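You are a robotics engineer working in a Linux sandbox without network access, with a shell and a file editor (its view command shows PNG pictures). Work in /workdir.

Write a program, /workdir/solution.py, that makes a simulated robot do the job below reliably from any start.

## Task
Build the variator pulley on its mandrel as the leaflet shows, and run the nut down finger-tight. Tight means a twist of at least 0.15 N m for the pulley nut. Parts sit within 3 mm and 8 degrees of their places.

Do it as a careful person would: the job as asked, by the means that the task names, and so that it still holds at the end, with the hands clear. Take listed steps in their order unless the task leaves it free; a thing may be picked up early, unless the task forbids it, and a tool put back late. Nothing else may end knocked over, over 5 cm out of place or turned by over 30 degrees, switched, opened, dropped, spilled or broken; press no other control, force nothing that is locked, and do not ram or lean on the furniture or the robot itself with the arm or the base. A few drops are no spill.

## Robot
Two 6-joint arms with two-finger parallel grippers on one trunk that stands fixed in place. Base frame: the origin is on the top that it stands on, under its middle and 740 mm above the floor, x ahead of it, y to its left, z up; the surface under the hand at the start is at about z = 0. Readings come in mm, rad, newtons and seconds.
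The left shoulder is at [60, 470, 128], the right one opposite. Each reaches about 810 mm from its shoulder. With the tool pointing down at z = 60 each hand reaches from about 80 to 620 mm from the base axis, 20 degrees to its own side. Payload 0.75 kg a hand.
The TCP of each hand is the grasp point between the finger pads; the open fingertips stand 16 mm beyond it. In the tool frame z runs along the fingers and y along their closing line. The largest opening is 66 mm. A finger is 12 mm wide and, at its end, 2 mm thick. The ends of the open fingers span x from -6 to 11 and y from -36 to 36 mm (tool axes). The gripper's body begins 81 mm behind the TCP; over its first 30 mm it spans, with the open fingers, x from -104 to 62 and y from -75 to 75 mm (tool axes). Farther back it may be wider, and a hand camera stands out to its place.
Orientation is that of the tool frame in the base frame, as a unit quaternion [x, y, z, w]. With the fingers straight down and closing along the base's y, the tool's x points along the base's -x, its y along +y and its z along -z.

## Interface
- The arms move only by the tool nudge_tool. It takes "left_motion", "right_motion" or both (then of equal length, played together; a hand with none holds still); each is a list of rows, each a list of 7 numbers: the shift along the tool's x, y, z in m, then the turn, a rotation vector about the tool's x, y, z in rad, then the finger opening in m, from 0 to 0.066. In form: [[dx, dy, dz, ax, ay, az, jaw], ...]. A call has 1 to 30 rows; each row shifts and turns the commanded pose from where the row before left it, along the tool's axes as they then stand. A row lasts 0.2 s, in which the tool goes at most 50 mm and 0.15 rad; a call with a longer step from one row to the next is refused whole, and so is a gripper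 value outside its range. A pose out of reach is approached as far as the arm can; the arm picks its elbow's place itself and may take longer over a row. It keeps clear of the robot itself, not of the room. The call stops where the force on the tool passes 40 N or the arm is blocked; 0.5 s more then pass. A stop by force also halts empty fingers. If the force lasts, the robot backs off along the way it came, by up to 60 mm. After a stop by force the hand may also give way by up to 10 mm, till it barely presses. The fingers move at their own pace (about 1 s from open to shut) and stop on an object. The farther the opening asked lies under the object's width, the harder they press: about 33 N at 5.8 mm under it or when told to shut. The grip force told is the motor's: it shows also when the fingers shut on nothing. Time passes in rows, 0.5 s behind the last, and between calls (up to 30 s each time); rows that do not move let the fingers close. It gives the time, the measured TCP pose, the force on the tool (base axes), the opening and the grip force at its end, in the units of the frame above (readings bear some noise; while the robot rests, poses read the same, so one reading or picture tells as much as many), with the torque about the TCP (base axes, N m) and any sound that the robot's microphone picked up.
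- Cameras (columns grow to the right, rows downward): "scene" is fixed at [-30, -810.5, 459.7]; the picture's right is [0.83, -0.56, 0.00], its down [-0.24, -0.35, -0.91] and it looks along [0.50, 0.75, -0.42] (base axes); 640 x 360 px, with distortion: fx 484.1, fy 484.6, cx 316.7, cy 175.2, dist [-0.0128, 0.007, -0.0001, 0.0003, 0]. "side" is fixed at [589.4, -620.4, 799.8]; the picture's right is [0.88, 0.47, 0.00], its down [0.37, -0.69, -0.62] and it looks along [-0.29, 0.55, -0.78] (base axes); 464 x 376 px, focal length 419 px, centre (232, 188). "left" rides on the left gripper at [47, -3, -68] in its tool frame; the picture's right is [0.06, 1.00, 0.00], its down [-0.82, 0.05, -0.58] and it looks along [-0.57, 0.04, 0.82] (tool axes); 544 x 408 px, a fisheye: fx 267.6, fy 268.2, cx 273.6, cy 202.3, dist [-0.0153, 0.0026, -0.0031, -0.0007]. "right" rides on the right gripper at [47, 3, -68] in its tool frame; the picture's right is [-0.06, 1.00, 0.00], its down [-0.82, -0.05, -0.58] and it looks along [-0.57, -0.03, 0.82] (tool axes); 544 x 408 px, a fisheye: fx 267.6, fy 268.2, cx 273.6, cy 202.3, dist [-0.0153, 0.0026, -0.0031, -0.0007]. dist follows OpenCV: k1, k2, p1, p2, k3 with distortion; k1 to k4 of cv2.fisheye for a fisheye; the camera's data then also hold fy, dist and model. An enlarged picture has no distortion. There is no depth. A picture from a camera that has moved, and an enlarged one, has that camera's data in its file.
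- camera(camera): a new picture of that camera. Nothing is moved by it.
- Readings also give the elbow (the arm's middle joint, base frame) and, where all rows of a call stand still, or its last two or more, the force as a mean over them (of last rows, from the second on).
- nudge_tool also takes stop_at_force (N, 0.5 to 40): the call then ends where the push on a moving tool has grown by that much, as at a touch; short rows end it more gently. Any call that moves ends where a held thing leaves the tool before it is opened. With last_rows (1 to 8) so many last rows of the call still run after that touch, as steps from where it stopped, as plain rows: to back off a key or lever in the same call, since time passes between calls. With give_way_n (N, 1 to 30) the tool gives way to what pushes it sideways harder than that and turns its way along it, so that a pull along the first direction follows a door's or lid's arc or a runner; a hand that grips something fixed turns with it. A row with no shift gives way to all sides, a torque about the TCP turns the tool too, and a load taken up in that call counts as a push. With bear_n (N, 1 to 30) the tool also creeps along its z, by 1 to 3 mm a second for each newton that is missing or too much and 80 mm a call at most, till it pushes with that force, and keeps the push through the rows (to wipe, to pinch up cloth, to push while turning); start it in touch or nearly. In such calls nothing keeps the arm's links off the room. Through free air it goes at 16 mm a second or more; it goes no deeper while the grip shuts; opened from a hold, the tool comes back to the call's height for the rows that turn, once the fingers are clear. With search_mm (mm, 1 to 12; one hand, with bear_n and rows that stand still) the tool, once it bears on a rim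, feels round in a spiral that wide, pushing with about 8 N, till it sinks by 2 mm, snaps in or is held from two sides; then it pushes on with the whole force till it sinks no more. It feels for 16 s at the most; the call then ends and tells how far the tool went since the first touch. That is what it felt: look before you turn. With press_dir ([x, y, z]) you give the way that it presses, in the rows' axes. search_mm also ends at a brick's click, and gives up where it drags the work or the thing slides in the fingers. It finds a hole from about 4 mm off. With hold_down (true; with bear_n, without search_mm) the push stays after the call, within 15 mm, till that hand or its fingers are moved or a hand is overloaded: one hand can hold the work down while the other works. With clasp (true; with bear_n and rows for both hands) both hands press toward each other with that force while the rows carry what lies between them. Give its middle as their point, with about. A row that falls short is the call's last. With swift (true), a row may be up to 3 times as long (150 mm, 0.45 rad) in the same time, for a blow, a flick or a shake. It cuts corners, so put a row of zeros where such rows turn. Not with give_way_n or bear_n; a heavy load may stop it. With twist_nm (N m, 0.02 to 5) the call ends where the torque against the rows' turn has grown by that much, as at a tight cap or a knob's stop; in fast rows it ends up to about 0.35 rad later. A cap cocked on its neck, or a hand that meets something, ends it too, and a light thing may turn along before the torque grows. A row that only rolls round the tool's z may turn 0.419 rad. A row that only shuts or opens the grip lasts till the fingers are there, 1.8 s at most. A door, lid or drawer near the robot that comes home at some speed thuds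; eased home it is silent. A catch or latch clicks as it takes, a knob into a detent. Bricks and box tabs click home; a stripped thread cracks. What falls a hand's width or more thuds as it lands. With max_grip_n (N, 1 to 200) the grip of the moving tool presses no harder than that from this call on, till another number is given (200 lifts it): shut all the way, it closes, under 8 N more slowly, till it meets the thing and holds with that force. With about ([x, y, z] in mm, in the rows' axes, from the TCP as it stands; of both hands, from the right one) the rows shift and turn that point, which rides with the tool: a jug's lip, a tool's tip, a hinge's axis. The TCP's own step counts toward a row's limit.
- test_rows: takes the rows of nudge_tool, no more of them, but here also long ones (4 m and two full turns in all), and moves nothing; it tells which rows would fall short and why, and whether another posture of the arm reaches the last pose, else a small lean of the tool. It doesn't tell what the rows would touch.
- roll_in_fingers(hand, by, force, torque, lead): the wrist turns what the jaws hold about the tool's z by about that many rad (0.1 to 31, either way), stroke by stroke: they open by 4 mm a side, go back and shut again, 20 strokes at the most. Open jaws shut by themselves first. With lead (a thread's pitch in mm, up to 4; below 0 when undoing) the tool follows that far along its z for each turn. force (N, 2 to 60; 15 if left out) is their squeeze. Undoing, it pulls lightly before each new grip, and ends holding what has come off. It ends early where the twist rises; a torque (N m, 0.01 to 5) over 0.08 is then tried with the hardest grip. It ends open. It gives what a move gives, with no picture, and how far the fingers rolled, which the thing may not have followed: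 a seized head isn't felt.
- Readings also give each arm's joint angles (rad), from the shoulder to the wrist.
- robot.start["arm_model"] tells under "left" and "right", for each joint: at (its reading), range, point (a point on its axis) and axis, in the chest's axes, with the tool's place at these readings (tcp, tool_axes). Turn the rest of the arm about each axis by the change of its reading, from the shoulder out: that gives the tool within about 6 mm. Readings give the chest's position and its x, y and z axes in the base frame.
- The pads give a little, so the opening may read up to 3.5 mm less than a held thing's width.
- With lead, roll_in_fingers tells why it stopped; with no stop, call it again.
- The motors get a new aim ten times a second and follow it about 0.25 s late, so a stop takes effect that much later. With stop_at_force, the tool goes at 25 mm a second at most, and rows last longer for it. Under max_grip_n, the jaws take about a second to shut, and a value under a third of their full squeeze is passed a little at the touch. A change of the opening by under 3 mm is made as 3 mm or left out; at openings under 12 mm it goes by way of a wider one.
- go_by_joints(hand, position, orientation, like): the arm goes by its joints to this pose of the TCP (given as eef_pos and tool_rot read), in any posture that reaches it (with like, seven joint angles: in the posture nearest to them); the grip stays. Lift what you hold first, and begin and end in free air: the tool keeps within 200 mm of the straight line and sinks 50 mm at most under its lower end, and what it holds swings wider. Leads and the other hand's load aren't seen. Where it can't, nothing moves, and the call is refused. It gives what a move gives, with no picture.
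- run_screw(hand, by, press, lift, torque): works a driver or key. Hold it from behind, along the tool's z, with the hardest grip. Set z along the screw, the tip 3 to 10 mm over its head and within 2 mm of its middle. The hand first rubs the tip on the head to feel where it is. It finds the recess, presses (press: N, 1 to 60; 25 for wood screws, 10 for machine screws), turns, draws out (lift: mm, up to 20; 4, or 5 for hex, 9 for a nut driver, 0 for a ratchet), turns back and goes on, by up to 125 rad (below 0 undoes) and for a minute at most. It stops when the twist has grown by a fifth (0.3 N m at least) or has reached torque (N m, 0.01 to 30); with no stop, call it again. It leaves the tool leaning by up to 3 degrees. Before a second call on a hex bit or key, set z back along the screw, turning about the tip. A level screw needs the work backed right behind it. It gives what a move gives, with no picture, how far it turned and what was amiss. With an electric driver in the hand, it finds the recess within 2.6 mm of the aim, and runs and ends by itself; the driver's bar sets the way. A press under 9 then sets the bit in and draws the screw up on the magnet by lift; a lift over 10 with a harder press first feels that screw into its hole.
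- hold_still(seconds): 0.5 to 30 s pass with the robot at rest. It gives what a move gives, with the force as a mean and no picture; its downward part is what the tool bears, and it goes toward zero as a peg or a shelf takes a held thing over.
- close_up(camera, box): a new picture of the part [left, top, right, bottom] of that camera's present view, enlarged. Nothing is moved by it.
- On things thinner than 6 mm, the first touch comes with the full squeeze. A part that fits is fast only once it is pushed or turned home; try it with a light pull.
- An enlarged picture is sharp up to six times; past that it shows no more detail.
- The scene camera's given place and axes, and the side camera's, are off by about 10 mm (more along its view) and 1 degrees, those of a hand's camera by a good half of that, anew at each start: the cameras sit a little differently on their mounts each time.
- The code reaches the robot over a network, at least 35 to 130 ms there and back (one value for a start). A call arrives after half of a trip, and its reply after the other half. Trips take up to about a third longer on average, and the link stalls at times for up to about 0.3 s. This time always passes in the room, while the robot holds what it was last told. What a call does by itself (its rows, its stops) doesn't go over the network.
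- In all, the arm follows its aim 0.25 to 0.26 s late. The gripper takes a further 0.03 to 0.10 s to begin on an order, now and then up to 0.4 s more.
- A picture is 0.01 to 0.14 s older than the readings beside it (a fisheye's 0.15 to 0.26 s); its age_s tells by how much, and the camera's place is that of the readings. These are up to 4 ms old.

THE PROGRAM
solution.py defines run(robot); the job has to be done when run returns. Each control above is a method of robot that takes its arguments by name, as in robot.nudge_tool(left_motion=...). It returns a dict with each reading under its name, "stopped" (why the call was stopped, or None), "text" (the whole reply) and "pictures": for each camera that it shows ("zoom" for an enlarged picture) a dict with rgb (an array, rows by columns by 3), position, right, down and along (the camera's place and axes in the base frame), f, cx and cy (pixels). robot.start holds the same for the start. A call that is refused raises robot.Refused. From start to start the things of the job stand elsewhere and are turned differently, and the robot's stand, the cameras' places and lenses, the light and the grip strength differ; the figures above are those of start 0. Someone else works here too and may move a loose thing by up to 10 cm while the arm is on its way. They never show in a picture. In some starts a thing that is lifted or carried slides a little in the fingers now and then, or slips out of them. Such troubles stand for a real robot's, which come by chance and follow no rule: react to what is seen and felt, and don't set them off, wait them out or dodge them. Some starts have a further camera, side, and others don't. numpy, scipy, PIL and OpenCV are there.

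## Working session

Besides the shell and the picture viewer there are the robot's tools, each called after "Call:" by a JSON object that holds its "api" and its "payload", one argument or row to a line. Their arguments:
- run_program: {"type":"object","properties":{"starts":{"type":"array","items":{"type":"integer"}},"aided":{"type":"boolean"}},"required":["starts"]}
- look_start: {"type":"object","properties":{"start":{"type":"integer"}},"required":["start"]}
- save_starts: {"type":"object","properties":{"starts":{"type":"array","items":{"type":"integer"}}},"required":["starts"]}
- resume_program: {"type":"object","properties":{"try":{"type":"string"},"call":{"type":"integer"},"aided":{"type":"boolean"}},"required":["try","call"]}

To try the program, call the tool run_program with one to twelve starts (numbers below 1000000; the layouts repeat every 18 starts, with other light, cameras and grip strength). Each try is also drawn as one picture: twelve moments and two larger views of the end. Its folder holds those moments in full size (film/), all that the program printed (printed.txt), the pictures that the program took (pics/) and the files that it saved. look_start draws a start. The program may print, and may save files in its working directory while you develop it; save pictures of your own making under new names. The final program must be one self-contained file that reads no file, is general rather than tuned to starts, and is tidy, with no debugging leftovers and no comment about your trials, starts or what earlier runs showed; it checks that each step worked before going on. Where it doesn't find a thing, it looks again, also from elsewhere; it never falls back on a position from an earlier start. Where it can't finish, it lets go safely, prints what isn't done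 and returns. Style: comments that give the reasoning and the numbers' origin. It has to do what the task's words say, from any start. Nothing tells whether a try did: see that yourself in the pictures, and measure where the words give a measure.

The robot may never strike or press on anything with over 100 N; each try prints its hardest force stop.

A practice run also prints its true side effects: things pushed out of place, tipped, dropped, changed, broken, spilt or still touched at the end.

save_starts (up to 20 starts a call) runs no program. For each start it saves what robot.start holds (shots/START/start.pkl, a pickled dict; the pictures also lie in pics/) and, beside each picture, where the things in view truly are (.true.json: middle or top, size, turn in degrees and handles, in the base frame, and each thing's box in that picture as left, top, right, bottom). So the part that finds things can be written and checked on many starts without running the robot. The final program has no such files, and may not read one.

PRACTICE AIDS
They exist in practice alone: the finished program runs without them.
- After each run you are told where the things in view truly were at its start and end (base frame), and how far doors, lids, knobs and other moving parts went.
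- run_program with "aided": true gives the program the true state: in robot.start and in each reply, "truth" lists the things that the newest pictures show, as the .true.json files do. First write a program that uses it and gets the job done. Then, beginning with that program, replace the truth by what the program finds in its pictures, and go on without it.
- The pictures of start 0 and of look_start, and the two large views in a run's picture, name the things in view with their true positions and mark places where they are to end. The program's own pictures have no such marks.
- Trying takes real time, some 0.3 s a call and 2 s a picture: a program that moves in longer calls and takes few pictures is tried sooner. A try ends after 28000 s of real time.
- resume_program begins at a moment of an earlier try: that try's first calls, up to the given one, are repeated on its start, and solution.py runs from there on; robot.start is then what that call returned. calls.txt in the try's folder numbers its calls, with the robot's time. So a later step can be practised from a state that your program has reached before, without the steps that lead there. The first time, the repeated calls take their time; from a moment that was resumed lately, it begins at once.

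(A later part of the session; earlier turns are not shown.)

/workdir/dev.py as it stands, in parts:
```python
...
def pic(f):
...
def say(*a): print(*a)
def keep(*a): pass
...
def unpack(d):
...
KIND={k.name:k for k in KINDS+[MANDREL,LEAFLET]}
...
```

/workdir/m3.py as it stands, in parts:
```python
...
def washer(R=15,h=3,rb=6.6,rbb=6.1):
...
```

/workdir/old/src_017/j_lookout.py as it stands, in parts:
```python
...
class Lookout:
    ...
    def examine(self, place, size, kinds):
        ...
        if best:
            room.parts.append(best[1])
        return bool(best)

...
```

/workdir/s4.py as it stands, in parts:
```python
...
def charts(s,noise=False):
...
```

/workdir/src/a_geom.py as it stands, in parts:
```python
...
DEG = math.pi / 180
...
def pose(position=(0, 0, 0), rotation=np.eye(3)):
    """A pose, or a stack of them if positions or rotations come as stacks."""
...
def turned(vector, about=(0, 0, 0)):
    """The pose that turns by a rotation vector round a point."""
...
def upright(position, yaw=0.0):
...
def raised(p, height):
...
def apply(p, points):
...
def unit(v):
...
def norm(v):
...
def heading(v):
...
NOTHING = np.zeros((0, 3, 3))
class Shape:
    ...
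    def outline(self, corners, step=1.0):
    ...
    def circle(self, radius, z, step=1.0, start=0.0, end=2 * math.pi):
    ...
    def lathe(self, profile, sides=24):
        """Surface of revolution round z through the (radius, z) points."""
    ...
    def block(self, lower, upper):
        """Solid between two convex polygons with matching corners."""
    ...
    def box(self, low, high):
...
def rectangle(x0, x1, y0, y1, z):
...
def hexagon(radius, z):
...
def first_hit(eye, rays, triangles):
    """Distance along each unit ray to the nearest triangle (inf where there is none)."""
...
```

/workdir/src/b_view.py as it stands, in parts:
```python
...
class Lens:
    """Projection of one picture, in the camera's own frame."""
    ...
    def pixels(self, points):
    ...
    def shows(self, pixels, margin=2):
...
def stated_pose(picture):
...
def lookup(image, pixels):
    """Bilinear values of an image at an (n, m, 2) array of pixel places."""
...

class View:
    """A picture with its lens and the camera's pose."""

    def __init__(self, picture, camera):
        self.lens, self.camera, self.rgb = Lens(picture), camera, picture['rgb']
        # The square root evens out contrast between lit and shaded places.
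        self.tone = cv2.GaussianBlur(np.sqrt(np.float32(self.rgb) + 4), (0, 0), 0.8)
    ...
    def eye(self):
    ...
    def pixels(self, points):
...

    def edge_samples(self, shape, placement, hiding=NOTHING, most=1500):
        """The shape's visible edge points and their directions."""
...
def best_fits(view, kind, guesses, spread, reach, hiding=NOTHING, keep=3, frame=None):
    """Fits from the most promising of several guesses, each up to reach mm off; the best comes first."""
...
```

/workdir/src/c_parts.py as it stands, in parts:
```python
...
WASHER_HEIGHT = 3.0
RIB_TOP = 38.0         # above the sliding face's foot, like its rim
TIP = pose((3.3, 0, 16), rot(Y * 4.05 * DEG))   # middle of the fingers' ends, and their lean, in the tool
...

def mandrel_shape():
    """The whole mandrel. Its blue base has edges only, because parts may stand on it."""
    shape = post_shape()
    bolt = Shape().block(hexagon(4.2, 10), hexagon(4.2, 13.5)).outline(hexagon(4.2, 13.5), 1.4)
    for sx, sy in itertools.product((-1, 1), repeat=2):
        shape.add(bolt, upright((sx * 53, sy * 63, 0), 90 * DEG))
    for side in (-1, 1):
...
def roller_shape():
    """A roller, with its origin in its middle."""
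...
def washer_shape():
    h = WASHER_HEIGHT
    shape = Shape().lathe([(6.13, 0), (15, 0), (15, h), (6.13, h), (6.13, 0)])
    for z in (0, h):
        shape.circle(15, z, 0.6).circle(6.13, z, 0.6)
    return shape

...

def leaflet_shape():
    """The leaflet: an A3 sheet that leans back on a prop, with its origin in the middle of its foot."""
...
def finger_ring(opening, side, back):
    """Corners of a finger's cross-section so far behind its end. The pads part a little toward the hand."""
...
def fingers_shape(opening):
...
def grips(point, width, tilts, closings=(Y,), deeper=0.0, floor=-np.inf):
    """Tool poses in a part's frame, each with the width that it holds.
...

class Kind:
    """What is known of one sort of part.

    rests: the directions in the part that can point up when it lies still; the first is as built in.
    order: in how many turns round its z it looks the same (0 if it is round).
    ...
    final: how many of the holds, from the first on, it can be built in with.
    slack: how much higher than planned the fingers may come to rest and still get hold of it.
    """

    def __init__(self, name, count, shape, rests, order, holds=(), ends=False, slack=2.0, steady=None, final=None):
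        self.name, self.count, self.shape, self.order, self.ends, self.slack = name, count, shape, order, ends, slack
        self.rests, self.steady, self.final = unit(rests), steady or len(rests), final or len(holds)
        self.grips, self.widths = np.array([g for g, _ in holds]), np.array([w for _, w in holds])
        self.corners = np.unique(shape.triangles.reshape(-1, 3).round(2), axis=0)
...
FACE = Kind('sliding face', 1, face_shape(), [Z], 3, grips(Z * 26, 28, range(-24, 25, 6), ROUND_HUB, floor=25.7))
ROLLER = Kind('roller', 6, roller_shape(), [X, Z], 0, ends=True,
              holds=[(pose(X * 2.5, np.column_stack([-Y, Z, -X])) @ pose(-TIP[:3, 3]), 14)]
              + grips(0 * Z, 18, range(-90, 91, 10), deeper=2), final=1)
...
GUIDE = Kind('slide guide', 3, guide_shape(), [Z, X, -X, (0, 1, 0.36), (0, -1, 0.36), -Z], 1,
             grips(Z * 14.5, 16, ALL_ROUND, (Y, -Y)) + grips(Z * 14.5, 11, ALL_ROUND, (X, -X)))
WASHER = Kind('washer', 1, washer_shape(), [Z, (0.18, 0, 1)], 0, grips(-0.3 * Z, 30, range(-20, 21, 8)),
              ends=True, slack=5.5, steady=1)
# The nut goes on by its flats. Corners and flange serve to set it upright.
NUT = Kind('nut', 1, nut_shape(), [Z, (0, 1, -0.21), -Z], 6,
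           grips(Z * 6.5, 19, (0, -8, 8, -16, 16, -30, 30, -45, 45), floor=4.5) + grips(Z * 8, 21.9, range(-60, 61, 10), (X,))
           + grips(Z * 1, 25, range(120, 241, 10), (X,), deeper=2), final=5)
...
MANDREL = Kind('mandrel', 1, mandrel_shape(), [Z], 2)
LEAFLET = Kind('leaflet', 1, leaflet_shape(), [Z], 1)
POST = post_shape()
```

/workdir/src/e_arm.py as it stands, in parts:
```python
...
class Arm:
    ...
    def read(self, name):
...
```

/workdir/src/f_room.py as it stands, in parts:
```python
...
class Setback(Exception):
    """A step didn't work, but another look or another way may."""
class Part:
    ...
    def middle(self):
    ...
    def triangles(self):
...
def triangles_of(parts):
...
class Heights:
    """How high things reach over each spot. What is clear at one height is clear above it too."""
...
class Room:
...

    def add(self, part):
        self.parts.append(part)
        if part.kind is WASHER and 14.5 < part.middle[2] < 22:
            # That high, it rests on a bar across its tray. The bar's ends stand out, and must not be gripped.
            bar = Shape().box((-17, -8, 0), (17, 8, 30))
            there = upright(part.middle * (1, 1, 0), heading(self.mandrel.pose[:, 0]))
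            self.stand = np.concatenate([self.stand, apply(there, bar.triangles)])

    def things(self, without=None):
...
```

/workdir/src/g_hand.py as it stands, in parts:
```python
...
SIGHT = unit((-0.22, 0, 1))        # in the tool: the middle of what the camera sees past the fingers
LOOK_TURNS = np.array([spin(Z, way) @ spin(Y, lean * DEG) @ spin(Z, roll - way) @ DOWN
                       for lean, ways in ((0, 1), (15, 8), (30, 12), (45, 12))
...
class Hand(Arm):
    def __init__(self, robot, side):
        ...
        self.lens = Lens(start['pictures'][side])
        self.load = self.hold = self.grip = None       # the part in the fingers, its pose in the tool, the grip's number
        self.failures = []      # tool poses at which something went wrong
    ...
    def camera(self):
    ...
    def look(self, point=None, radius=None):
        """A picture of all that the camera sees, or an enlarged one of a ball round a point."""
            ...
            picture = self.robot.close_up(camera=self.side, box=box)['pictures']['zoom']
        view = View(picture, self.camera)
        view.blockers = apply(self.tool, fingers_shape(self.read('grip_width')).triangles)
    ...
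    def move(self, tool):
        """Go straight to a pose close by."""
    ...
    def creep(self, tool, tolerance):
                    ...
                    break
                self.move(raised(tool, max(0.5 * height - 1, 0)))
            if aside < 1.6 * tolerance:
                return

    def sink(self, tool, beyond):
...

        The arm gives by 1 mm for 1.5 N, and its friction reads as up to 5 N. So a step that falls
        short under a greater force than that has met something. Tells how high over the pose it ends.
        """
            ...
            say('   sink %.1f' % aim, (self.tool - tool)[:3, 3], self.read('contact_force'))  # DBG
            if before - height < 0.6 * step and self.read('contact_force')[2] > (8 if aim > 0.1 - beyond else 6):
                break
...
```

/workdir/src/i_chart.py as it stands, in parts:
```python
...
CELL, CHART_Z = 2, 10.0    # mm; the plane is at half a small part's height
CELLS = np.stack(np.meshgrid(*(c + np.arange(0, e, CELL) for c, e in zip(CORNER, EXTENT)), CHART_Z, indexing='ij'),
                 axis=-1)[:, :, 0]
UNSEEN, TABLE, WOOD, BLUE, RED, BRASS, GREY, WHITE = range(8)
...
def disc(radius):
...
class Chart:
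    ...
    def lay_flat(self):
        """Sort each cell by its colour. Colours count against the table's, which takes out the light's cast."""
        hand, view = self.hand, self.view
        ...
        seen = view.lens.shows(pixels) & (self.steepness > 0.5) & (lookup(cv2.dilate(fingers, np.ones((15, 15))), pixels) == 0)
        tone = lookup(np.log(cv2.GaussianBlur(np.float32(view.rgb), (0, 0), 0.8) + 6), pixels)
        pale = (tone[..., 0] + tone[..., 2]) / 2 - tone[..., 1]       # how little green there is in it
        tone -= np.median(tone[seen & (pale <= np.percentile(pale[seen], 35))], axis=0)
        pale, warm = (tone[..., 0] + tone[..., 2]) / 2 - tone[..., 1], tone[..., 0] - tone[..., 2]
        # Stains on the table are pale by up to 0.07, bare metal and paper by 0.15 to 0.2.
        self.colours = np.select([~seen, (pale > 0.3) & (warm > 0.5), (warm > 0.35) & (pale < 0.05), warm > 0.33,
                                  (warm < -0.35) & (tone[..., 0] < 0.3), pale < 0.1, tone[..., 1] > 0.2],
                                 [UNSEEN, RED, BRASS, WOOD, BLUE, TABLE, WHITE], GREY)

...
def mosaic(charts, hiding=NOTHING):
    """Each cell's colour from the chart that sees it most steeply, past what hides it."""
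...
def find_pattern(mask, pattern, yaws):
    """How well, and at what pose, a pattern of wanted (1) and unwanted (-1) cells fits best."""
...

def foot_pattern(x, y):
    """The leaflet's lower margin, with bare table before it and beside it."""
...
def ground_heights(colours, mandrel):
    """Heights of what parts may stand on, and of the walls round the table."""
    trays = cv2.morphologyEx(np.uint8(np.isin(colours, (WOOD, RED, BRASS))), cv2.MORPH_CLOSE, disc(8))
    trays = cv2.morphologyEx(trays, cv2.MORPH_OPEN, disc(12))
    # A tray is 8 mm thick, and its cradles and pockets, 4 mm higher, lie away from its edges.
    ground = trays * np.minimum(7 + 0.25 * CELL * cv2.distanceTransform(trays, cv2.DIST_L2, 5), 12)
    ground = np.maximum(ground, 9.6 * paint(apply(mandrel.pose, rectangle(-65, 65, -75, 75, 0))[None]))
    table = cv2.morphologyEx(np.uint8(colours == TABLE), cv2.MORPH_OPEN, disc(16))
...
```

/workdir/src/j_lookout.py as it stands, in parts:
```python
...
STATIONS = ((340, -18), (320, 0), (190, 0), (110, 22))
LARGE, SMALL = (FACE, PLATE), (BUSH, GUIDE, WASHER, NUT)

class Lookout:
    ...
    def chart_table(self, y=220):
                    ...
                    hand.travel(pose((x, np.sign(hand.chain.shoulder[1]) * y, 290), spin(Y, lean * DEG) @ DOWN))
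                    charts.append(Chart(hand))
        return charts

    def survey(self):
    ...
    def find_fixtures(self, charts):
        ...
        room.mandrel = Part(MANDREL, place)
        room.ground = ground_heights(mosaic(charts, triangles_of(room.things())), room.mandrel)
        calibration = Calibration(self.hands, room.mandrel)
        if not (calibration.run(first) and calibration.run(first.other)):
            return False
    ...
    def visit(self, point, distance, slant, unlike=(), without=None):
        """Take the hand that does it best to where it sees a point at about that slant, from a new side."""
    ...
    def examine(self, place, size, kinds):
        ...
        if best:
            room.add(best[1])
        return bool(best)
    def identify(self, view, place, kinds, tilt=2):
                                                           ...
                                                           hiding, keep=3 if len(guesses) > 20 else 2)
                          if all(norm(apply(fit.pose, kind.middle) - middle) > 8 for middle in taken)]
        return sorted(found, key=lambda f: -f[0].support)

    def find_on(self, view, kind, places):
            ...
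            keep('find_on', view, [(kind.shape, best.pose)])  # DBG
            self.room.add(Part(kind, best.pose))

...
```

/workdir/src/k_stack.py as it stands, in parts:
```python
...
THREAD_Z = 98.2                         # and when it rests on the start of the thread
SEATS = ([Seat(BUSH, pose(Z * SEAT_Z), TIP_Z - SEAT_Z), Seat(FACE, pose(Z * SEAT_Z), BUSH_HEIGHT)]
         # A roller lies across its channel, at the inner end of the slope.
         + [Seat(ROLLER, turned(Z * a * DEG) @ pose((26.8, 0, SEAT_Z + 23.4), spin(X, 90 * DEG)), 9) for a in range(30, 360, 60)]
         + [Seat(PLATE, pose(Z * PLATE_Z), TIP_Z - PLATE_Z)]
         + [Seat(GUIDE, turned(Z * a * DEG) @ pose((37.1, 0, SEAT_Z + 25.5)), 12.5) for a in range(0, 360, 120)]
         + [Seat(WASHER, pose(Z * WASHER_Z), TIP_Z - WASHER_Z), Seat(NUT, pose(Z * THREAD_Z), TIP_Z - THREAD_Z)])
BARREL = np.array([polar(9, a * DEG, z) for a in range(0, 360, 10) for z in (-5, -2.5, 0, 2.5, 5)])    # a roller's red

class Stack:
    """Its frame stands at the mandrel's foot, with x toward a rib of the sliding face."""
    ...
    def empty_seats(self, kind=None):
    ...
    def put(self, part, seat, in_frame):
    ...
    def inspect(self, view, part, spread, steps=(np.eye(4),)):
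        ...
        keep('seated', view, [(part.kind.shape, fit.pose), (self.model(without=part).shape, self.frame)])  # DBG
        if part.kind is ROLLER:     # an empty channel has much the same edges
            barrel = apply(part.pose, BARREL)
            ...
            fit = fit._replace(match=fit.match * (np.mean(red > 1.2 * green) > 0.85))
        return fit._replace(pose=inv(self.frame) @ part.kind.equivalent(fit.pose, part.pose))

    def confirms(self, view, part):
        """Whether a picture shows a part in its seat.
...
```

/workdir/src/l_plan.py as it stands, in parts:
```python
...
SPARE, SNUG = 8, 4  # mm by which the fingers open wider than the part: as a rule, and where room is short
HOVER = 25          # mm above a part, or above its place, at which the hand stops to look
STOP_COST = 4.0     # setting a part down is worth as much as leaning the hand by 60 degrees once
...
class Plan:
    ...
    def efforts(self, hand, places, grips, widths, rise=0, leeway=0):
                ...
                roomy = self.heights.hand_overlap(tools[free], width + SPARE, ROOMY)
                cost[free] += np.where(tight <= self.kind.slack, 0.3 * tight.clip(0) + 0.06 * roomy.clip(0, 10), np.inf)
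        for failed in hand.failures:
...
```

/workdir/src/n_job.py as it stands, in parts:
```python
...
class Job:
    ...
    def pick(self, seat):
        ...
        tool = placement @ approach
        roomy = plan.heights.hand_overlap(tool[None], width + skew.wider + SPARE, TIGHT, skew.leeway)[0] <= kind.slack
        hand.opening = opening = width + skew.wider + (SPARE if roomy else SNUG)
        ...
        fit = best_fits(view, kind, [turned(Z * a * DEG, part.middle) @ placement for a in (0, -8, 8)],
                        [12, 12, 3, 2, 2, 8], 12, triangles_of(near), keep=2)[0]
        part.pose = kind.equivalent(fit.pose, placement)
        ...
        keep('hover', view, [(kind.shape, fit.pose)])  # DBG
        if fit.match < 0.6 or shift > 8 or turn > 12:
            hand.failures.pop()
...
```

View /workdir/v/a.png

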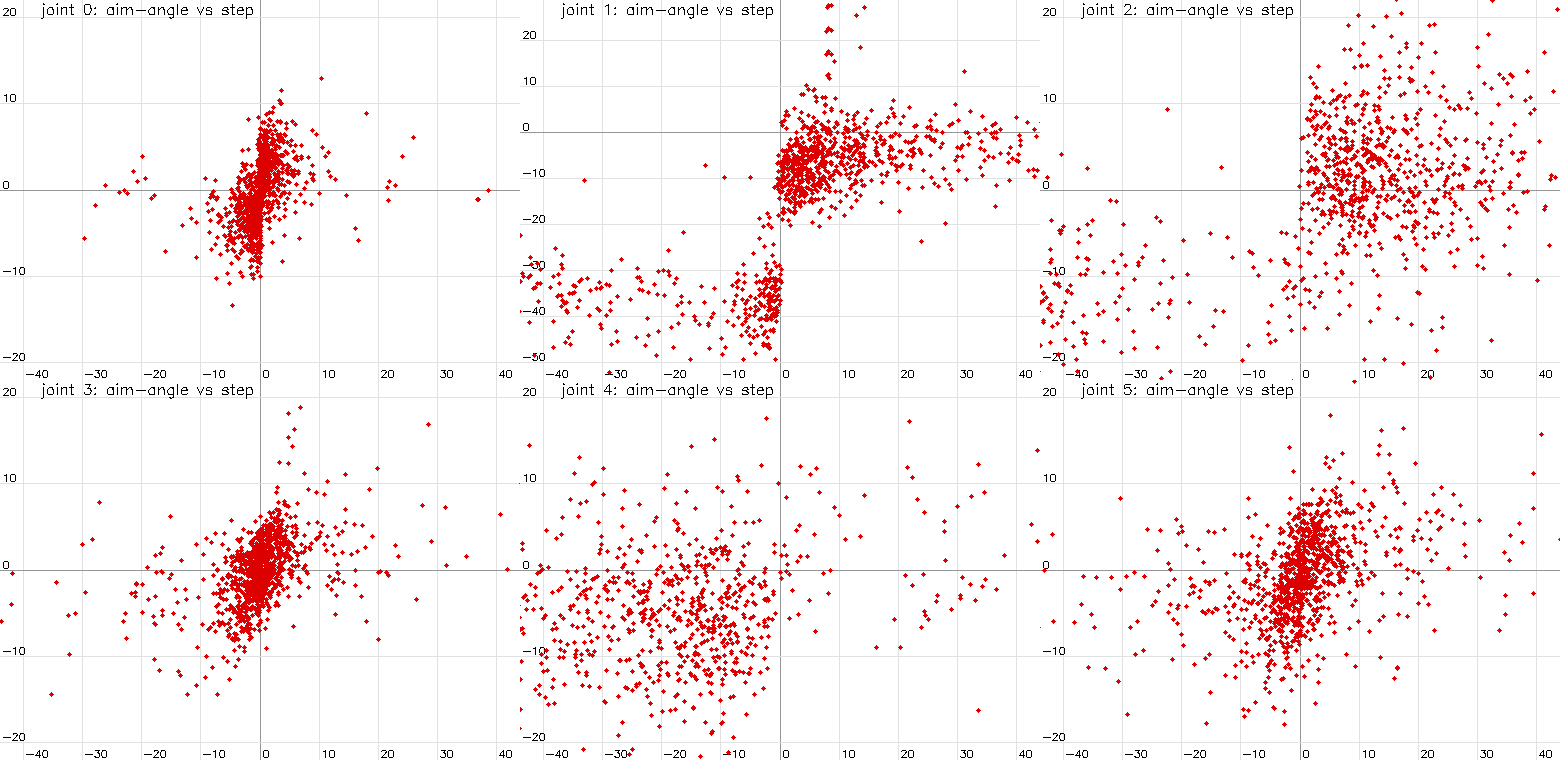

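```bash
cd /workdir; cat > ed.py <<'EOF'
import sys
def sub(f,a,b,n=1):
    p='/workdir/src/'+f; s=open(p).read()
    assert s.count(a)>=1, (f,'missing',a[:60])
    assert n==0 or s.count(a)==n, (f,s.count(a),a[:60])
    open(p,'w').write(s.replace(a,b))
EOF
cat > e1.py <<'EOF'
from ed import sub
# colours
sub('b_view.py','''class View:
    """A picture with its lens and the camera's pose."""

    def __init__(self, picture, camera):
        self.lens, self.camera, self.rgb = Lens(picture), camera, picture['rgb']
''','''class View:
    """A picture with its lens, the camera's pose, and the tints in which that camera shows the table."""

    def __init__(self, picture, camera, table):
        self.lens, self.camera, self.table, self.rgb = Lens(picture), camera, table, picture['rgb']
''')
sub('b_view.py','''    def edge_samples(self, shape''','''    def tints(self, pixels):
        """How pale (short of green), how warm and how bright places are. Against the table, the light's cast drops out."""
        red, green, blue = np.moveaxis(np.log(lookup(self.tone, pixels) ** 2 + 2), -1, 0)
        return np.stack([(red + blue) / 2 - green, red - blue, green], axis=-1) - self.table

    def coloured(self, kind, placement, hiding=NOTHING):
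        """The share of a part's visible surface that has the colour it should."""
        corners = self.pixels(apply(placement, kind.corners))
        grid = np.stack(np.meshgrid(*np.linspace(corners.min(axis=0), corners.max(axis=0), 24).T), axis=-1)
        rays = self.rays(grid.reshape(-1, 2))
        own = first_hit(self.eye, rays, apply(placement, kind.shape.triangles))
        seen = (own < first_hit(self.eye, rays, np.concatenate([hiding, self.blockers]))) & self.lens.shows(grid).ravel()
        tints = self.tints(grid).reshape(-1, 3)[seen]
        return np.sum(np.all((tints > kind.colour[0]) & (tints < kind.colour[1]), axis=1)) / max(len(tints), 30)

    def edge_samples(self, shape''')
sub('g_hand.py','''        self.load = self.hold = self.grip = None ''','''        self.table = np.zeros(3)        # its tints in this camera; the charts tell them
        self.load = self.hold = self.grip = None ''')
sub('g_hand.py','View(picture, self.camera)','View(picture, self.camera, self.table)')
sub('i_chart.py','''        tone = lookup(np.log(cv2.GaussianBlur(np.float32(view.rgb), (0, 0), 0.8) + 6), pixels)
        pale = (tone[..., 0] + tone[..., 2]) / 2 - tone[..., 1]       # how little green there is in it
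        tone -= np.median(tone[seen & (pale <= np.percentile(pale[seen], 35))], axis=0)
        pale, warm = (tone[..., 0] + tone[..., 2]) / 2 - tone[..., 1], tone[..., 0] - tone[..., 2]
        # Stains on the table are pale by up to 0.07, bare metal and paper by 0.15 to 0.2.
        self.colours = np.select([~seen, (pale > 0.3) & (warm > 0.5), (warm > 0.35) & (pale < 0.05), warm > 0.33,
                                  (warm < -0.35) & (tone[..., 0] < 0.3), pale < 0.1, tone[..., 1] > 0.2],
''','''        tints = view.tints(pixels)[seen]
        view.table = view.table + np.median(tints[tints[:, 0] <= np.percentile(tints[:, 0], 35)], axis=0)
        pale, warm, bright = np.moveaxis(view.tints(pixels), -1, 0)
        # Stains on the table are pale by up to 0.07, bare metal and paper by 0.15 to 0.2.
        self.colours = np.select([~seen, (pale > 0.3) & (warm > 0.5), (warm > 0.35) & (pale < 0.05), warm > 0.33,
                                  (warm < -0.35) & (bright + pale + warm / 2 < 0.3), pale < 0.1, bright > 0.2],
''')
sub('i_chart.py','''which takes out the light's cast."""''','''XX"""''')
sub('i_chart.py','''Sort each cell by its colour. Colours count against the table's, XX"""''','''Sort each cell by its colour. The greenest third of the picture is taken to be the table."""''')
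sub('j_lookout.py','''                    charts.append(Chart(hand))
        return charts''','''                    charts.append(Chart(hand))
            hand.table = np.median([chart.view.table for chart in charts if chart.hand is hand] or [hand.table], axis=0)
        return charts''')
sub('c_parts.py','''    rests: the directions''','''    colour: the least and the most of the tints that it shows.
    rests: the directions''')
sub('c_parts.py','''    def __init__(self, name, count, shape, rests, order, holds=(), ends=False, slack=2.0, steady=None, final=None):
        self.name, self.count, self.shape, self.order, self.ends, self.slack = name, count, shape, order, ends, slack
        self.rests, self.steady, self.final = unit(rests), steady or len(rests), final or len(holds)
''','''    def __init__(self, name, count, shape, rests, order, holds=(), colour=METAL, ends=False, steady=None, final=None):
        self.name, self.count, self.shape, self.order, self.colour, self.ends = name, count, shape, order, colour, ends
        self.rests, self.steady, self.final = unit(rests), steady or len(rests), final or len(holds)
''')
sub('c_parts.py','''    slack: how much higher than planned the fingers may come to rest and still get hold of it.
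''','')
sub('c_parts.py','''class Kind:
''','''# Pale, warm and bright. Wood is warm by 0.4 and the mandrel's base by -0.45; steel mirrors the table.
METAL = (-0.1, -0.28, -9), (0.28, 0.28, 9)
PLASTIC = (0.03, -0.28, -0.1), (0.28, 0.28, 9)
YELLOW = (-0.3, 0.2, -9), (0.06, 9, 9)
SCARLET = (0.3, 0.5, -9), (9, 9, 9)


class Kind:
''')
sub('c_parts.py',"roller_shape(), [X, Z], 0, ends=True,","roller_shape(), [X, Z], 0, colour=SCARLET, ends=True,")
sub('c_parts.py',"ALL_ROUND, (X, -X)))","ALL_ROUND, (X, -X)), PLASTIC)")
sub('c_parts.py','''grips(-0.3 * Z, 30, range(-20, 21, 8)),
              ends=True, slack=5.5, steady=1)''','''grips(-0.3 * Z, 30, TILTS, floor=-0.7),
              YELLOW, ends=True, steady=1)''')
sub('c_parts.py','''    shape = Shape().lathe([(6.13, 0), (15, 0), (15, h), (6.13, h), (6.13, 0)])
    for z in (0, h):
        shape.circle(15, z, 0.6).circle(6.13, z, 0.6)
''','''    shape = Shape().lathe([(6.35, 0.45), (6.8, 0), (15, 0), (15, h), (6.8, h), (6.35, h - 0.45), (6.35, 0.45)])
    for side, bore in ((0, 0.45), (h, h - 0.45)):
        shape.circle(15, side, 0.6).circle(6.8, side, 1.5).circle(6.35, bore, 0.6)
''')
sub('c_parts.py','''def leaflet_shape():''','''def tray_shape():
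    """The narrow tray: a board with three pockets, and a bar with a peg that is meant for the washer."""
    shape = Shape()
    boxes = [((-25, -107.5, 0), (25, 107.5, TRAY_Z), 3), ((-16, BAR_Y - 4, TRAY_Z), (16, BAR_Y + 4, 16), 1)]
    for y in (-14, 28, 70):
        boxes.append(((-8.8, y - 9.3, TRAY_Z), (8.8, y + 9.3, 12.3), 1))
        shape.outline(rectangle(-6.35, 6.35, y - 6.85, y + 6.85, 12.3))
    for low, high, step in boxes:
        shape.box(low, high)
        for z in (low[2], high[2]):
            shape.outline(rectangle(low[0], high[0], low[1], high[1], z), step)
    for side in (-1, 1):
        shape.add(bolt_shape(TRAY_Z), upright((side * 18, -side * 100.5, 0), 90 * DEG))
    return shape.add(Shape().lathe([(5.2, 16), (5.2, 18.4), (0, 18.4)]).circle(5.2, 18.4), pose(Y * BAR_Y))


def leaflet_shape():''')
sub('c_parts.py','''def mandrel_shape():''','''def bolt_shape(z):
    return Shape().block(hexagon(4.2, z), hexagon(4.2, z + 3.5)).outline(hexagon(4.2, z + 3.5), 1.4)


def mandrel_shape():''')
sub('c_parts.py','''    bolt = Shape().block(hexagon(4.2, 10), hexagon(4.2, 13.5)).outline(hexagon(4.2, 13.5), 1.4)
''','')
sub('c_parts.py',"shape.add(bolt, upright(","shape.add(bolt_shape(10), upright(")
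sub('c_parts.py',"RIB_TOP = 38.0 ","TRAY_Z, BAR_Y = 8.0, -64.0     # a tray's thickness; the place of the bar across the narrow one\nRIB_TOP = 38.0 ")
sub('c_parts.py',"LEAFLET = Kind(","TRAY = Kind('tray', 1, tray_shape(), [Z], 1)\nLEAFLET = Kind(")
sub('f_room.py','''    def add(self, part):
        self.parts.append(part)
        if part.kind is WASHER and 14.5 < part.middle[2] < 22:
            # That high, it rests on a bar across its tray. The bar's ends stand out, and must not be gripped.
            bar = Shape().box((-17, -8, 0), (17, 8, 30))
            there = upright(part.middle * (1, 1, 0), heading(self.mandrel.pose[:, 0]))
            self.stand = np.concatenate([self.stand, apply(there, bar.triangles)])
''','''    def add_tray(self, placement):
        """The bar's ends stand out under a washer that lies on it. They count as higher, so that they aren't gripped."""
        shape = Shape().add(TRAY.shape, np.eye(4))
        for side in (-1, 1):
            shape.box((side * 13, BAR_Y - 5, 0), (side * 21, BAR_Y + 5, 26))
        self.ground = Heights(self.ground, apply(placement, shape.triangles)).maps[0]
''')
sub('j_lookout.py','room.add(best[1])','room.parts.append(best[1])')
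sub('j_lookout.py','self.room.add(Part(kind, best.pose))','self.room.parts.append(Part(kind, best.pose))')
sub('i_chart.py','''    trays = cv2.morphologyEx(trays, cv2.MORPH_OPEN, disc(12))
    # A tray is 8 mm thick, and its cradles and pockets, 4 mm higher, lie away from its edges.
    ground = trays * np.minimum(7 + 0.25 * CELL * cv2.distanceTransform(trays, cv2.DIST_L2, 5), 12)
''','''    ground = TRAY_Z * cv2.morphologyEx(trays, cv2.MORPH_OPEN, disc(12))
''')
sub('i_chart.py','''def foot_pattern(''','''def tray_pattern(x, y):
    """The narrow tray's board, with bare table round it."""
    outside = np.maximum(abs(x) - 25, abs(y) - 107)
    return 1.0 * (outside < 0) - ((outside > 2) & (outside < 16))


def foot_pattern(''')
sub('j_lookout.py','''        room.ground = ground_heights(mosaic(charts, triangles_of(room.things())), room.mandrel)
        return True
''','''        colours = mosaic(charts, triangles_of(room.things()))
        room.ground = ground_heights(colours, room.mandrel)
        self.find_tray(colours)
        return True

    def find_tray(self, colours):
        """The fingers have to fit between what stands on the narrow tray, so see which way round it lies."""
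        score, place = find_pattern(np.isin(colours, (WOOD, BRASS)), tray_pattern, np.arange(-90, 90, 3) * DEG)
        sides = []
        while score > 0.5 and len(sides) < 3:
            with contextlib.suppress(Setback):
                sides.append(Z)
                view = self.visit(place[:3, 3], 220, 25, sides).look(place[:3, 3], 105)
                sides[-1] = unit(place[:3, 3] - view.eye)
                best, other = best_fits(view, TRAY, [place, place @ turned(Z * math.pi)], [8, 8, 2, 1, 1, 3], 10)
                say('tray', round(score, 2), best[1:], other[1:], best.pose[:3, 3] - self.room.mandrel.pose[:3, 3], heading(best.pose[:, 0]) / DEG)  # DBG
                keep('tray', view, [(TRAY.shape, best.pose)])  # DBG
                if best.match > 0.5 and best.support > other.support + 20:
                    return self.room.add_tray(upright(best.pose[:3, 3] * (1, 1, 0), heading(best.pose[:, 0])))
''')
sub('j_lookout.py','''                          if all(norm(apply(fit.pose, kind.middle) - middle) > 8 for middle in taken)]''','''                          if all(norm(apply(fit.pose, kind.middle) - middle) > 8 for middle in taken)
                          and view.coloured(kind, fit.pose, hiding) > LEAST_COLOUR]''')
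sub('j_lookout.py','''LARGE, SMALL =''','''LEAST_COLOUR = 0.4      # share of a part that shows its colour, for all its highlights and a roller's brass ends
LARGE, SMALL =''')
sub('l_plan.py','tight <= self.kind.slack','tight <= SLACK')
sub('l_plan.py','HOVER = 25 ','SLACK = 2           # mm that the fingers may come to rest higher than planned\nHOVER = 25 ')
sub('n_job.py','<= kind.slack','<= SLACK')
sub('n_job.py','''[12, 12, 3, 2, 2, 8], 12''','''[12, 12, 3, 3, 3, 8], 12''')
sub('n_job.py','''        if fit.match < 0.6 or shift > 8 or turn > 12:''','''        say('  colour', round(view.coloured(kind, fit.pose, triangles_of(near)), 2))  # DBG
        if fit.match < 0.55 or shift > 8 or turn > 12 or view.coloured(kind, fit.pose, triangles_of(near)) < LEAST_COLOUR:''')
sub('g_hand.py','''                self.move(raised(tool, max(0.5 * height - 1, 0)))
''','''                self.move(raised(tool, max(0.5 * height - 1, 0)))
                if self.read('contact_force')[2] > TOUCH + 2:
                    raise Setback('something is in the way')
''')
sub('g_hand.py',"(8 if aim > 0.1 - beyond else 6)","TOUCH - 2 * (aim < 0.1 - beyond)")
sub('g_hand.py',"LOOK_TURNS = ","TOUCH = 8       # N; on the way down, the joints' friction reads as up to 5.5\nLOOK_TURNS = ")
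sub('g_hand.py','''        The arm gives by 1 mm for 1.5 N, and its friction reads as up to 5 N. So a step that falls
        short under a greater force than that has met something. Tells how high over the pose it ends.''','''        The arm gives by 1 mm for 1.5 N. A step that falls short under a greater force than its
        friction has met something. Tells how high over the pose it ends.''')
EOF
python e1.py; sed -i 's/30, TILTS, floor=-0.7/30, range(-12,21,8), floor=-0.7/' src/c_parts.py
cat > t7.py <<'EOF'
from dev import *
for t in range(-20,21,4):
    g=grips(-0.3*Z,30,[t])[0][0]; print(t,apply(g,finger_ring(30,1,0))[:,2].round(2))
EOF
python t7.py
```

```text
-20 [ 1.09 -1.69 -1.69  1.09]
-16 [ 0.75 -1.35 -1.35  0.75]
-12 [ 0.4 -1.  -1.   0.4]
-8 [ 0.05 -0.65 -0.65  0.05]
-4 [-0.3 -0.3 -0.3 -0.3]
0 [-0.66  0.06  0.06 -0.66]
4 [-1.01  0.41  0.41 -1.01]
8 [-1.35  0.75  0.75 -1.35]
12 [-1.7  1.1  1.1 -1.7]
16 [-2.03  1.43  1.43 -2.03]
20 [-2.36  1.76  1.76 -2.36]
```

```bash
cd /workdir; cat > e2.py <<'EOF'
from ed import sub
sub('c_parts.py','30, range(-12,21,8), floor=-0.7','30, range(-16, 9, 6), floor=-0.7')
sub('j_lookout.py','''        while score > 0.5 and len(sides) < 3:
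            with contextlib.suppress(Setback):
                sides.append(Z)
''','''        for _ in range(3 if score > 0.5 else 0):
            with contextlib.suppress(Setback):
''')
sub('j_lookout.py',"sides[-1] = unit(place[:3, 3] - view.eye)","sides.append(unit(place[:3, 3] - view.eye))")
EOF
python e2.py; cat runs/024_start28/pics/038_zoom.json | cut -c1-600; cat v1.py; cat mock.py | head -80
```

```text
{"position": [214.7, -35.1, 273.0], "right": [-0.8327, 0.5362, 0.1381], "down": [0.4553, 0.5212, 0.7219], "along": [0.3151, 0.664, -0.6781], "f": 376.5, "cx": 268.2, "cy": 425.3, "age_s": 0.225}
import sys,dev
from dev import *
KN={k.name:k for k in KINDS}
def load(f):
    d=pickle.load(open(f,'rb')); rgb=cv2.imdecode(d['jpg'],1)
    v=View(dict(rgb=rgb,f=1,cx=1,cy=1),d['camera']); v.lens.__dict__.update(d['lens']); v.blockers=d['blockers']
    room=Room([]); room.mandrel=Part(MANDREL,d['frame'].copy()); st=Stack(room); st.frame=d['frame']; me=None
    for i,(n,T,it) in enumerate(d['members']):
        p=Part(KN[n],T); room.parts.append(p); st.put(p,SEATS[i],T)
        if it: me=p
    return v,st,me
if __name__=='__main__':
  for run in sys.argv[1:]:
    for f in sorted(glob.glob(f'runs/{run}/d*_inspect.pkl'))[:14]:
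        out=[]; dev.say=lambda *a: out.append(' '.join(map(str,a[1:5+(a[0]=='  SEATED')]))) if a[0]!='  stack' else None
        v,st,me=load(f)
        if me.kind is NUT: st.put(me,me.seat,upright(Z*THREAD_Z,heading(me.in_frame[:,0])))
        ok=st.confirms(v,me); s='%-5s '%ok+' '.join(out); out.clear()
        e=st.empty_seats()
        if e:
            p=Part(e[0].kind,e[0].pose); st.room.parts.append(p); st.put(p,e[0],e[0].pose)
            try: ok=st.confirms(v,p)
            except Setback as x: ok='SB'
            s='%-62s | NEG %-5s '%(s,ok)+' '.join(out)
        print(s,flush=True)
"""kinematic stand-in: checks code paths and planning only"""
import dev,p1,sys,time
from dev import *
class Refused(Exception): pass
class Robot:
    Refused=Refused
    def __init__(s,n):
        s.start=pickle.load(open(f'shots/{n}/start.pkl','rb')); s.r={k:v for k,v in s.start.items()}; s.ch={h:Chain(s.start,h) for h in('left','right')}
        s.cmd={}; s.calls=0; s.pics=0; s.grip={'left':66,'right':66}; s.r['stopped']=None; s.job=None
    def out(s,h,T):
        c=s.ch[h]; q=c.inverse(T); assert np.isfinite(q).all() and c.allows(q,0),(h,q,T)
        if not hasattr(s,'q'): s.q={}
        old=s.q.get(h,q); d=q-old-BAND_MIDDLE; new=old+np.sign(d)*np.maximum(abs(d)-BAND_HALF,0) if h in s.q else q; s.q[h]=new
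        T=c.forward(new); s.r=dict(s.r); s.r[h+'_eef_pos']=T[:3,3].tolist(); s.r[h+'_tool_rot']=Rotation.from_matrix(T[:3,:3]).as_quat().tolist()
        a=np.zeros(7); a[MOVING]=new*c.signs; s.r[h+'_joint angles']=a.tolist(); return s.r
    def go_by_joints(s,hand,position,orientation,like):
        s.cmd[hand]=pose(position,Rotation.from_quat(orientation).as_matrix()); return s.out(hand,s.cmd[hand])
    def nudge_tool(s,**k):
        s.calls+=1; h='left' if 'left_motion' in k else 'right'
        for r in k[h+'_motion']:
            r=np.array(r); assert norm(r[:3])<=.05 and norm(r[3:6])<=.15 and 0<=r[6]<=.066,r
            s.cmd[h]=s.cmd[h]@pose(r[:3]*1000,rot(r[3:6])); s.out(h,s.cmd[h]); s.r['t']+=.2
        s.r[h+'_grip_width']=r[6]*1000 if r[6]>0 else s.width; s.r['t']+=.5
        return s.r

    def close_up(s,camera,box):
        s.pics+=1; return {'pictures':{'zoom':dict(s.start['pictures'][camera])}}
    def camera(s,camera): return {'pictures':{camera:s.start['pictures'][camera]}}
real=dev.best_fits
def fake(view,kind,guesses,*a,**k):
    if REAL: real(view,kind,guesses,*a,**k)
    return [Fit(guesses[0],.8,100)]
dev.best_fits=fake; dev.fit_edges0=dev.fit_edges
REAL='-r' in sys.argv
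if not REAL: dev.fit_edges=lambda sights,start,*a,**k:Fit(start,.8,100)
if '-v' not in sys.argv: dev.say=lambda *a: print(*a) if a[0] in('SETBACK','NOT DONE') else None
Stack.confirms=lambda *a: True
def fm(self,hand): pass
NutRunner.measure=fm
_turn=NutRunner.turn
def turn(self,angles,push=0,**o):
    _turn(self,angles,push,**o); self.hand.reply[self.hand.side+'_wrist_torque']=[0,0,.4 if self.gap<.1 else .05]; return self.gap>.1 or 'twist_nm' not in o
NutRunner.turn=turn
for n in [int(a) for a in sys.argv[1:] if a[0]!='-']:
    R=Robot(n); t0=time.time()
    def survey(self):
        _,room=p1.world(n); self.room.__dict__.update(room.__dict__)
        for h in self.hands: h.park()
    Lookout.survey=survey
    ch=Job.choose
    def choose(self,seat,ch=ch):
        r=ch(self,seat); R.width=seat.kind.widths[r.grip]-2; return r
    Job.choose=choose
    dev.run(R); Job.choose=ch; print(n,'calls',R.calls,'pics',R.pics,'t',round(R.r['t']),'cpu',round(time.time()-t0),flush=True)
```

```bash
cd /workdir; ls runs/024_start28 | grep -v "^[kd][0-9]"; grep close_up runs/024_start28/calls.txt | head -3 | cut -c1-200
```

```text
arm.pkl
calls.txt
film
film.png
out.txt
pics
printed.txt
room.pkl
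solution.py
5 7.9 s close_up
7 9.7 s close_up
10 14.0 s close_up
```

```bash
cd /workdir; cat > v1.py <<'EOF'
import sys,dev,functools
from dev import *
@functools.cache
def table(run,side):
    out=[]
    for f in sorted(glob.glob(f'{run}/pics/0[123]*_{side}.png')):
        p=pic(f); v=View(p,stated_pose(p),np.zeros(3)); px=v.pixels(CELLS); seen=v.lens.shows(px)&(-unit(CELLS-v.eye)[...,2]>.5)
        t=v.tints(px)[seen]; out.append(np.median(t[t[:,0]<=np.percentile(t[:,0],35)],0))
    return np.median(out,0)
def side_of(v):
    A=fingers_shape(30).triangles.reshape(-1,3); B=v.blockers.reshape(-1,3)[:len(A)]
    R=Rotation.align_vectors(B-B.mean(0),A-A.mean(0))[0].as_matrix(); return 'left' if R[:,0]@v.camera[:3,0]>0 else 'right'
def view_of(d,f):
    v=unpack(d); v.table=table(os.path.dirname(f),side_of(v)); return v
def load(f):
    d=pickle.load(open(f,'rb')); v=view_of(d,f)
    room=Room([]); room.mandrel=Part(MANDREL,d['frame'].copy()); st=Stack(room); st.frame=d['frame']; me=None
    for i,(n,T,it) in enumerate(d['members']):
        p=Part(KIND[n],T); room.parts.append(p); st.put(p,SEATS[i],T)
        if it: me=p
    return v,st,me
if __name__=='__main__':
  for run in sys.argv[1:]:
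    for f in sorted(glob.glob(f'runs/{run}/d*_inspect.pkl'))[:14]:
        out=[]; dev.say=lambda *a: out.append(' '.join(map(str,a[1:5+(a[0]=='  SEATED')]))) if a[0]!='  stack' else None
        v,st,me=load(f)
        if me.kind is NUT: st.put(me,me.seat,upright(Z*THREAD_Z,heading(me.in_frame[:,0])))
        ok=st.confirms(v,me); s='%-5s '%ok+' '.join(out); out.clear()
        e=st.empty_seats()
        if e:
            p=Part(e[0].kind,e[0].pose); st.room.parts.append(p); st.put(p,e[0],e[0].pose)
            try: ok=st.confirms(v,p)
            except Setback as x: ok='SB'
            s='%-52s | NEG %-5s '%(s,ok)+' '.join(out)
        print(s,flush=True)
EOF
cat > e3.py <<'EOF'
from ed import sub
s=open('src/k_stack.py').read()
a=s.index("        if part.kind is ROLLER:     # an empty"); b=s.index("        return fit._replace(pose=inv")
s=s[:a]+'''        # An empty channel or notch has much the same edges as a full one, but not its colour.
        coloured = view.coloured(part.kind, fit.pose, hiding)
        say('   colour', round(coloured, 2))  # DBG
        fit = fit._replace(match=fit.match * (coloured > LEAST_COLOUR))
'''+s[b:]
a=s.index("BARREL = "); b=s.index("\n",a)+1
open('src/k_stack.py','w').write(s[:a]+s[b:])
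EOF
python e3.py; export OMP_NUM_THREADS=1; (python v1.py 024_start14 024_start15 024_start16 024_start30 023_start8 > v/o1.txt &  python v1.py 024_start17 024_start28 023_start9 023_start11 023_start13 > v/o2.txt; wait); cat v/o1.txt v/o2.txt | grep -v roller.*roller | sort -k3,4 -s | cut -c1-130; cat v/o1.txt v/o2.txt | grep roller.*roller | awk '{print $1,$2,$10,$11}' | tr '\n' ';'
```

```text
True  1.0 nut 0.76 142 0.8 1.4
True  0.97 nut 0.76 144 0.7 0.8
True  0.97 nut 0.77 146 0.8 0.9
True  0.99 nut 0.79 156 0.7 1.0
True  0.99 nut 0.8 161 1.0 0.5
True  0.99 nut 0.82 166 0.2 0.9
True  1.0 ramp plate 0.74 217 0.1 0.2                | NEG False 0.31 slide guide 0.0 11 1.9 6.8
True  1.0 ramp plate 0.78 244 0.6 0.2                | NEG False 0.19 slide guide 0.0 21 2.3 10.3
True  1.0 ramp plate 0.77 242 0.1 0.4                | NEG False 0.29 slide guide 0.0 13 1.6 12.1
True  1.0 ramp plate 0.79 255 0.5 0.2                | NEG False 0.15 slide guide 0.0 8 1.7 5.4
True  1.0 ramp plate 0.79 254 0.5 0.3                | NEG False 0.15 slide guide 0.0 36 11.4 2.9
True  1.0 ramp plate 0.69 195 0.2 0.2                | NEG False 0.3 slide guide 0.0 17 2.1 20.6
True  1.0 ramp plate 0.82 248 0.3 0.4                | NEG False 0.02 slide guide 0.0 -2 2.4 13.7
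True  1.0 ramp plate 0.82 253 0.2 0.4                | NEG False 0.0 slide guide 0.0 37 3.3 13.8
True  1.0 ramp plate 0.72 207 0.0 0.2                | NEG False 0.3 slide guide 0.0 6 2.1 16.5
True  1.0 ramp plate 0.75 230 0.2 0.2                | NEG False 0.3 slide guide 0.0 21 2.6 6.5
True  1.0 roller 0.77 81 0.4 0.8                     | NEG False 0.6 ramp plate 0.49 47 4.7 0.5
True  0.99 roller 0.78 109 0.7 0.1                   | NEG False 0.53 ramp plate 0.36 -20 1.2 3.6
True  1.0 roller 0.78 90 1.0 0.1                     | NEG SB    
True  0.99 roller 0.8 86 0.8 0.0                     | NEG False 0.59 ramp plate 0.41 4 2.5 5.9
True  0.96 roller 0.8 76 0.5 0.2                     | NEG False 0.56 ramp plate 0.39 -4 1.4 7.3
True  1.0 roller 0.8 103 0.7 0.3                     | NEG False 0.57 ramp plate 0.44 19 4.6 3.3
True  0.97 roller 0.81 84 0.6 0.3                    | NEG SB    
True  0.95 roller 0.82 86 0.8 0.1                    | NEG False 0.58 ramp plate 0.43 17 1.0 3.5
True  0.98 roller 0.82 119 0.6 0.2                   | NEG False 0.55 ramp plate 0.49 42 2.5 2.2
True  0.99 roller 0.83 123 0.5 1.9                   | NEG False 0.55 ramp plate 0.41 7 1.4 7.6
True  1.0 slide guide 0.85 122 1.6 2.4               | NEG False 0.24 slide guide 0.0 15 2.4 4.5
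True  0.94 slide guide 0.84 108 2.1 2.6              | NEG False 0.71 slide guide 0.46 4 5.4 10.5
True  0.97 slide guide 0.83 120 1.7 1.1              | NEG False 0.0 washer 0.0 -6 1.3 9.0
True  1.0 slide guide 0.84 90 1.8 0.7                | NEG False 0.1 slide guide 0.0 1 1.5 4.9
True  0.97 slide guide 0.85 93 1.9 0.7               | NEG False 0.23 slide guide 0.0 22 7.5 24.8
True  0.97 slide guide 0.84 105 1.1 0.3              | NEG False 0.0 washer 0.0 12 1.9 10.5
True  0.97 slide guide 0.85 94 0.9 0.8               | NEG False 0.29 slide guide 0.0 29 2.8 15.8
True  0.97 slide guide 0.85 90 0.8 0.9               | NEG False 0.15 slide guide 0.0 7 0.3 6.2
True  1.0 slide guide 0.85 92 1.1 0.8                | NEG False 0.0 washer 0.0 -18 1.0 6.2
True  0.92 slide guide 0.83 100 0.5 0.3              | NEG False 0.1 slide guide 0.0 6 2.8 16.9
True  1.0 slide guide 0.83 86 0.4 0.2                | NEG False 0.65 slide guide 0.53 31 2.6 4.6
True  0.96 slide guide 0.84 109 1.3 0.7              | NEG False 0.0 washer 0.0 -26 1.5 13.4
True  1.0 slide guide 0.86 93 1.8 0.8                | NEG False 0.0 slide guide 0.0 17 12.9 15.1
True  1.0 slide guide 0.87 123 1.4 1.7               | NEG False 0.31 slide guide 0.0 26 2.7 20.4
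True  0.99 slide guide 0.84 91 1.4 2.2               | NEG False 0.0 washer 0.0 -17 2.7 13.6
True  0.84 slide guide 0.83 87 0.6 1.1               | NEG False 0.4 slide guide 0.0 12 1.7 6.8
True  1.0 slide guide 0.79 77 0.8 0.7                | NEG False 0.66 slide guide 0.57 40 2.1 2.0
False 0.96 slide guide 0.52 17 7.6 4.8               | NEG False 0.0 washer 0.0 5 2.4 18.6
False 0.9 slide guide 0.59 35 4.4 3.4                | NEG False 0.0 washer 0.0 1 9.0 1.3
False 0.9 slide guide 0.54 23 2.3 4.7                | NEG False 0.0 washer 0.0 -31 1.2 4.5
True  1.0 slide guide 0.86 94 0.9 0.8                | NEG False 0.0 slide guide 0.0 6 2.9 5.3
True  0.99 slide guide 0.86 94 1.2 0.3               | NEG False 0.61 slide guide 0.47 11 5.9 12.0
True  0.82 slide guide 0.86 94 1.1 0.9               | NEG False 0.0 washer 0.0 27 1.6 16.9
True  0.99 slide guide 0.85 110 0.9 2.5              | NEG False 0.0 slide guide 0.0 10 0.8 7.0
True  0.98 slide guide 0.85 93 1.5 0.2               | NEG False 0.14 slide guide 0.0 26 4.5 5.8
True  0.97 slide guide 0.85 106 1.1 0.5              | NEG False 0.0 washer 0.0 -17 0.5 7.3
True  0.98 slide guide 0.86 93 1.6 0.9               | NEG False 0.0 slide guide 0.0 15 4.3 8.7
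True  0.65 slide guide 0.86 94 1.3 0.6               | NEG False 0.06 slide guide 0.0 2 2.3 12.9
True  0.92 slide guide 0.85 102 1.1 2.4              | NEG False 0.0 washer 0.0 6 0.4 4.2
True  0.92 slide guide 0.83 102 1.1 0.3              | NEG False 0.0 slide guide 0.0 0 0.0 0.0
True  0.99 slide guide 0.85 133 2.3 0.3              | NEG False 0.55 slide guide 0.5 21 5.9 14.2
True  1.0 slide guide 0.85 74 0.5 0.6                | NEG False 0.0 washer 0.0 7 1.1 17.2
True  0.96 sliding face 0.77 346 0.1 0.3             | NEG False 0.0 roller 0.0 -16 2.8 3.4
True  0.97 sliding face 0.78 370 0.1 0.1             | NEG False 0.0 roller 0.0 31 0.3 2.8
True  0.97 sliding face 0.79 330 0.0 0.1             | NEG False 0.0 roller 0.0 -5 0.5 7.8
True  0.97 sliding face 0.79 345 0.1 0.1             | NEG False 0.0 roller 0.0 32 1.4 4.0
True  0.96 sliding face 0.8 361 0.0 0.1              | NEG False 0.0 roller 0.0 -24 1.2 1.0
True  0.97 sliding face 0.77 348 0.1 0.3             | NEG False 0.0 roller 0.0 28 1.1 0.5
True  0.97 sliding face 0.79 382 0.0 0.1             | NEG False 0.0 roller 0.0 30 1.8 4.1
True  0.97 sliding face 0.8 383 0.0 0.2              | NEG False 0.0 roller 0.0 44 2.5 1.7
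True  0.96 sliding face 0.8 392 0.0 0.2              | NEG False 0.0 roller 0.0 -20 2.3 3.5
True  0.96 sliding face 0.78 359 0.1 0.2             | NEG False 0.0 roller 0.0 67 2.1 3.3
True  1.0 steel bush 0.81 139 0.4 0.4                | NEG SB    
True  1.0 steel bush 0.69 92 0.1 0.3                 | NEG SB    
True  1.0 steel bush 0.8 135 0.2 0.1                 | NEG SB    
True  1.0 steel bush 0.76 63 0.3 0.3                 | NEG SB    
True  1.0 steel bush 0.83 146 0.3 0.2                | NEG SB    
True  1.0 steel bush 0.81 138 0.2 0.2                | NEG SB    
True  1.0 steel bush 0.83 91 0.2 0.1                 | NEG SB    
True  1.0 steel bush 0.82 131 1.5 0.5                | NEG SB    
True  1.0 steel bush 0.8 136 0.3 0.2                 | NEG SB    
True  1.0 steel bush 0.78 132 0.3 0.4                | NEG SB    
False 0.0 washer 0.0 9 5.9 11.7                      | NEG False 1.0 nut 0.47 29 1.8 0.7
True  1.0 washer 0.79 111 0.2 0.3                    | NEG False 0.51 nut 0.38 -9 0.6 3.0
True  0.99 washer 0.8 114 0.6 0.2                    | NEG False 0.77 nut 0.44 18 1.1 7.4
True  0.97 washer 0.81 116 0.5 0.1                   | NEG False 0.44 nut 0.16 -95 0.9 1.5
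True  0.99 washer 0.81 120 0.3 0.2                   | NEG False 0.72 nut 0.27 -53 3.0 14.1
True  1.0 washer 0.83 116 0.5 0.8                    | NEG False 0.24 nut 0.0 -50 1.3 5.7
True  0.99 washer 0.83 121 0.2 0.1                   | NEG False 0.49 nut 0.26 -55 0.5 9.1
True  1.0 washer 0.85 123 0.2 0.1                    | NEG False 0.75 nut 0.35 -21 1.5 8.1
True 1.0 False 0.0;True 0.99 False 0.0;True 1.0 False 0.0;True 0.99 False 0.0;True 1.0 False 0.0;True 1.0 False 0.0;True 0.97 False 0.0;True 0.86 False 0.0;True 1.0 False 0.0;True 1.0 False 0.0;True 0.91 False 0.0;True 1.0 False 0.0;True 0.97 False 0.0;True 1.0 False 0.0;True 1.0 False 0.0;True 0.92 False 0.0;True 1.0 False 0.0;True 0.99 False 0.0;True 0.84 False 0.0;True 1.0 False 0.0;True 1.0 False 0.0;True 1.0 False 0.0;True 1.0 False 0.0;True 0.99 False 0.0;True 0.99 False 0.0;True 0.97 False 0.0;True 0.98 False 0.0;True 1.0 False 0.0;True 0.97 False 0.0;True 0.98 False 0.0;True 0.95 False 0.0;True 1.0 False 0.0;True 0.94 False 0.0;True 1.0 False 0.0;True 1.0 False 0.0;True 1.0 False 0.0;True 0.94 False 0.0;True 0.99 False 0.0;True 0.99 False 0.0;True 0.98 False 0.0;True 1.0 False 0.0;True 0.99 False 0.0;True 0.97 False 0.0;True 0.98 False 0.0;True 0.99 False 0.0;True 0.97 False 0.0;True 1.0 False 0.0;True 1.0 False 0.0;True 0.97 False 0.0;True 0.99 False 0.0;True 0.99 False 0.0;True 1.0 False 0.0;
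```

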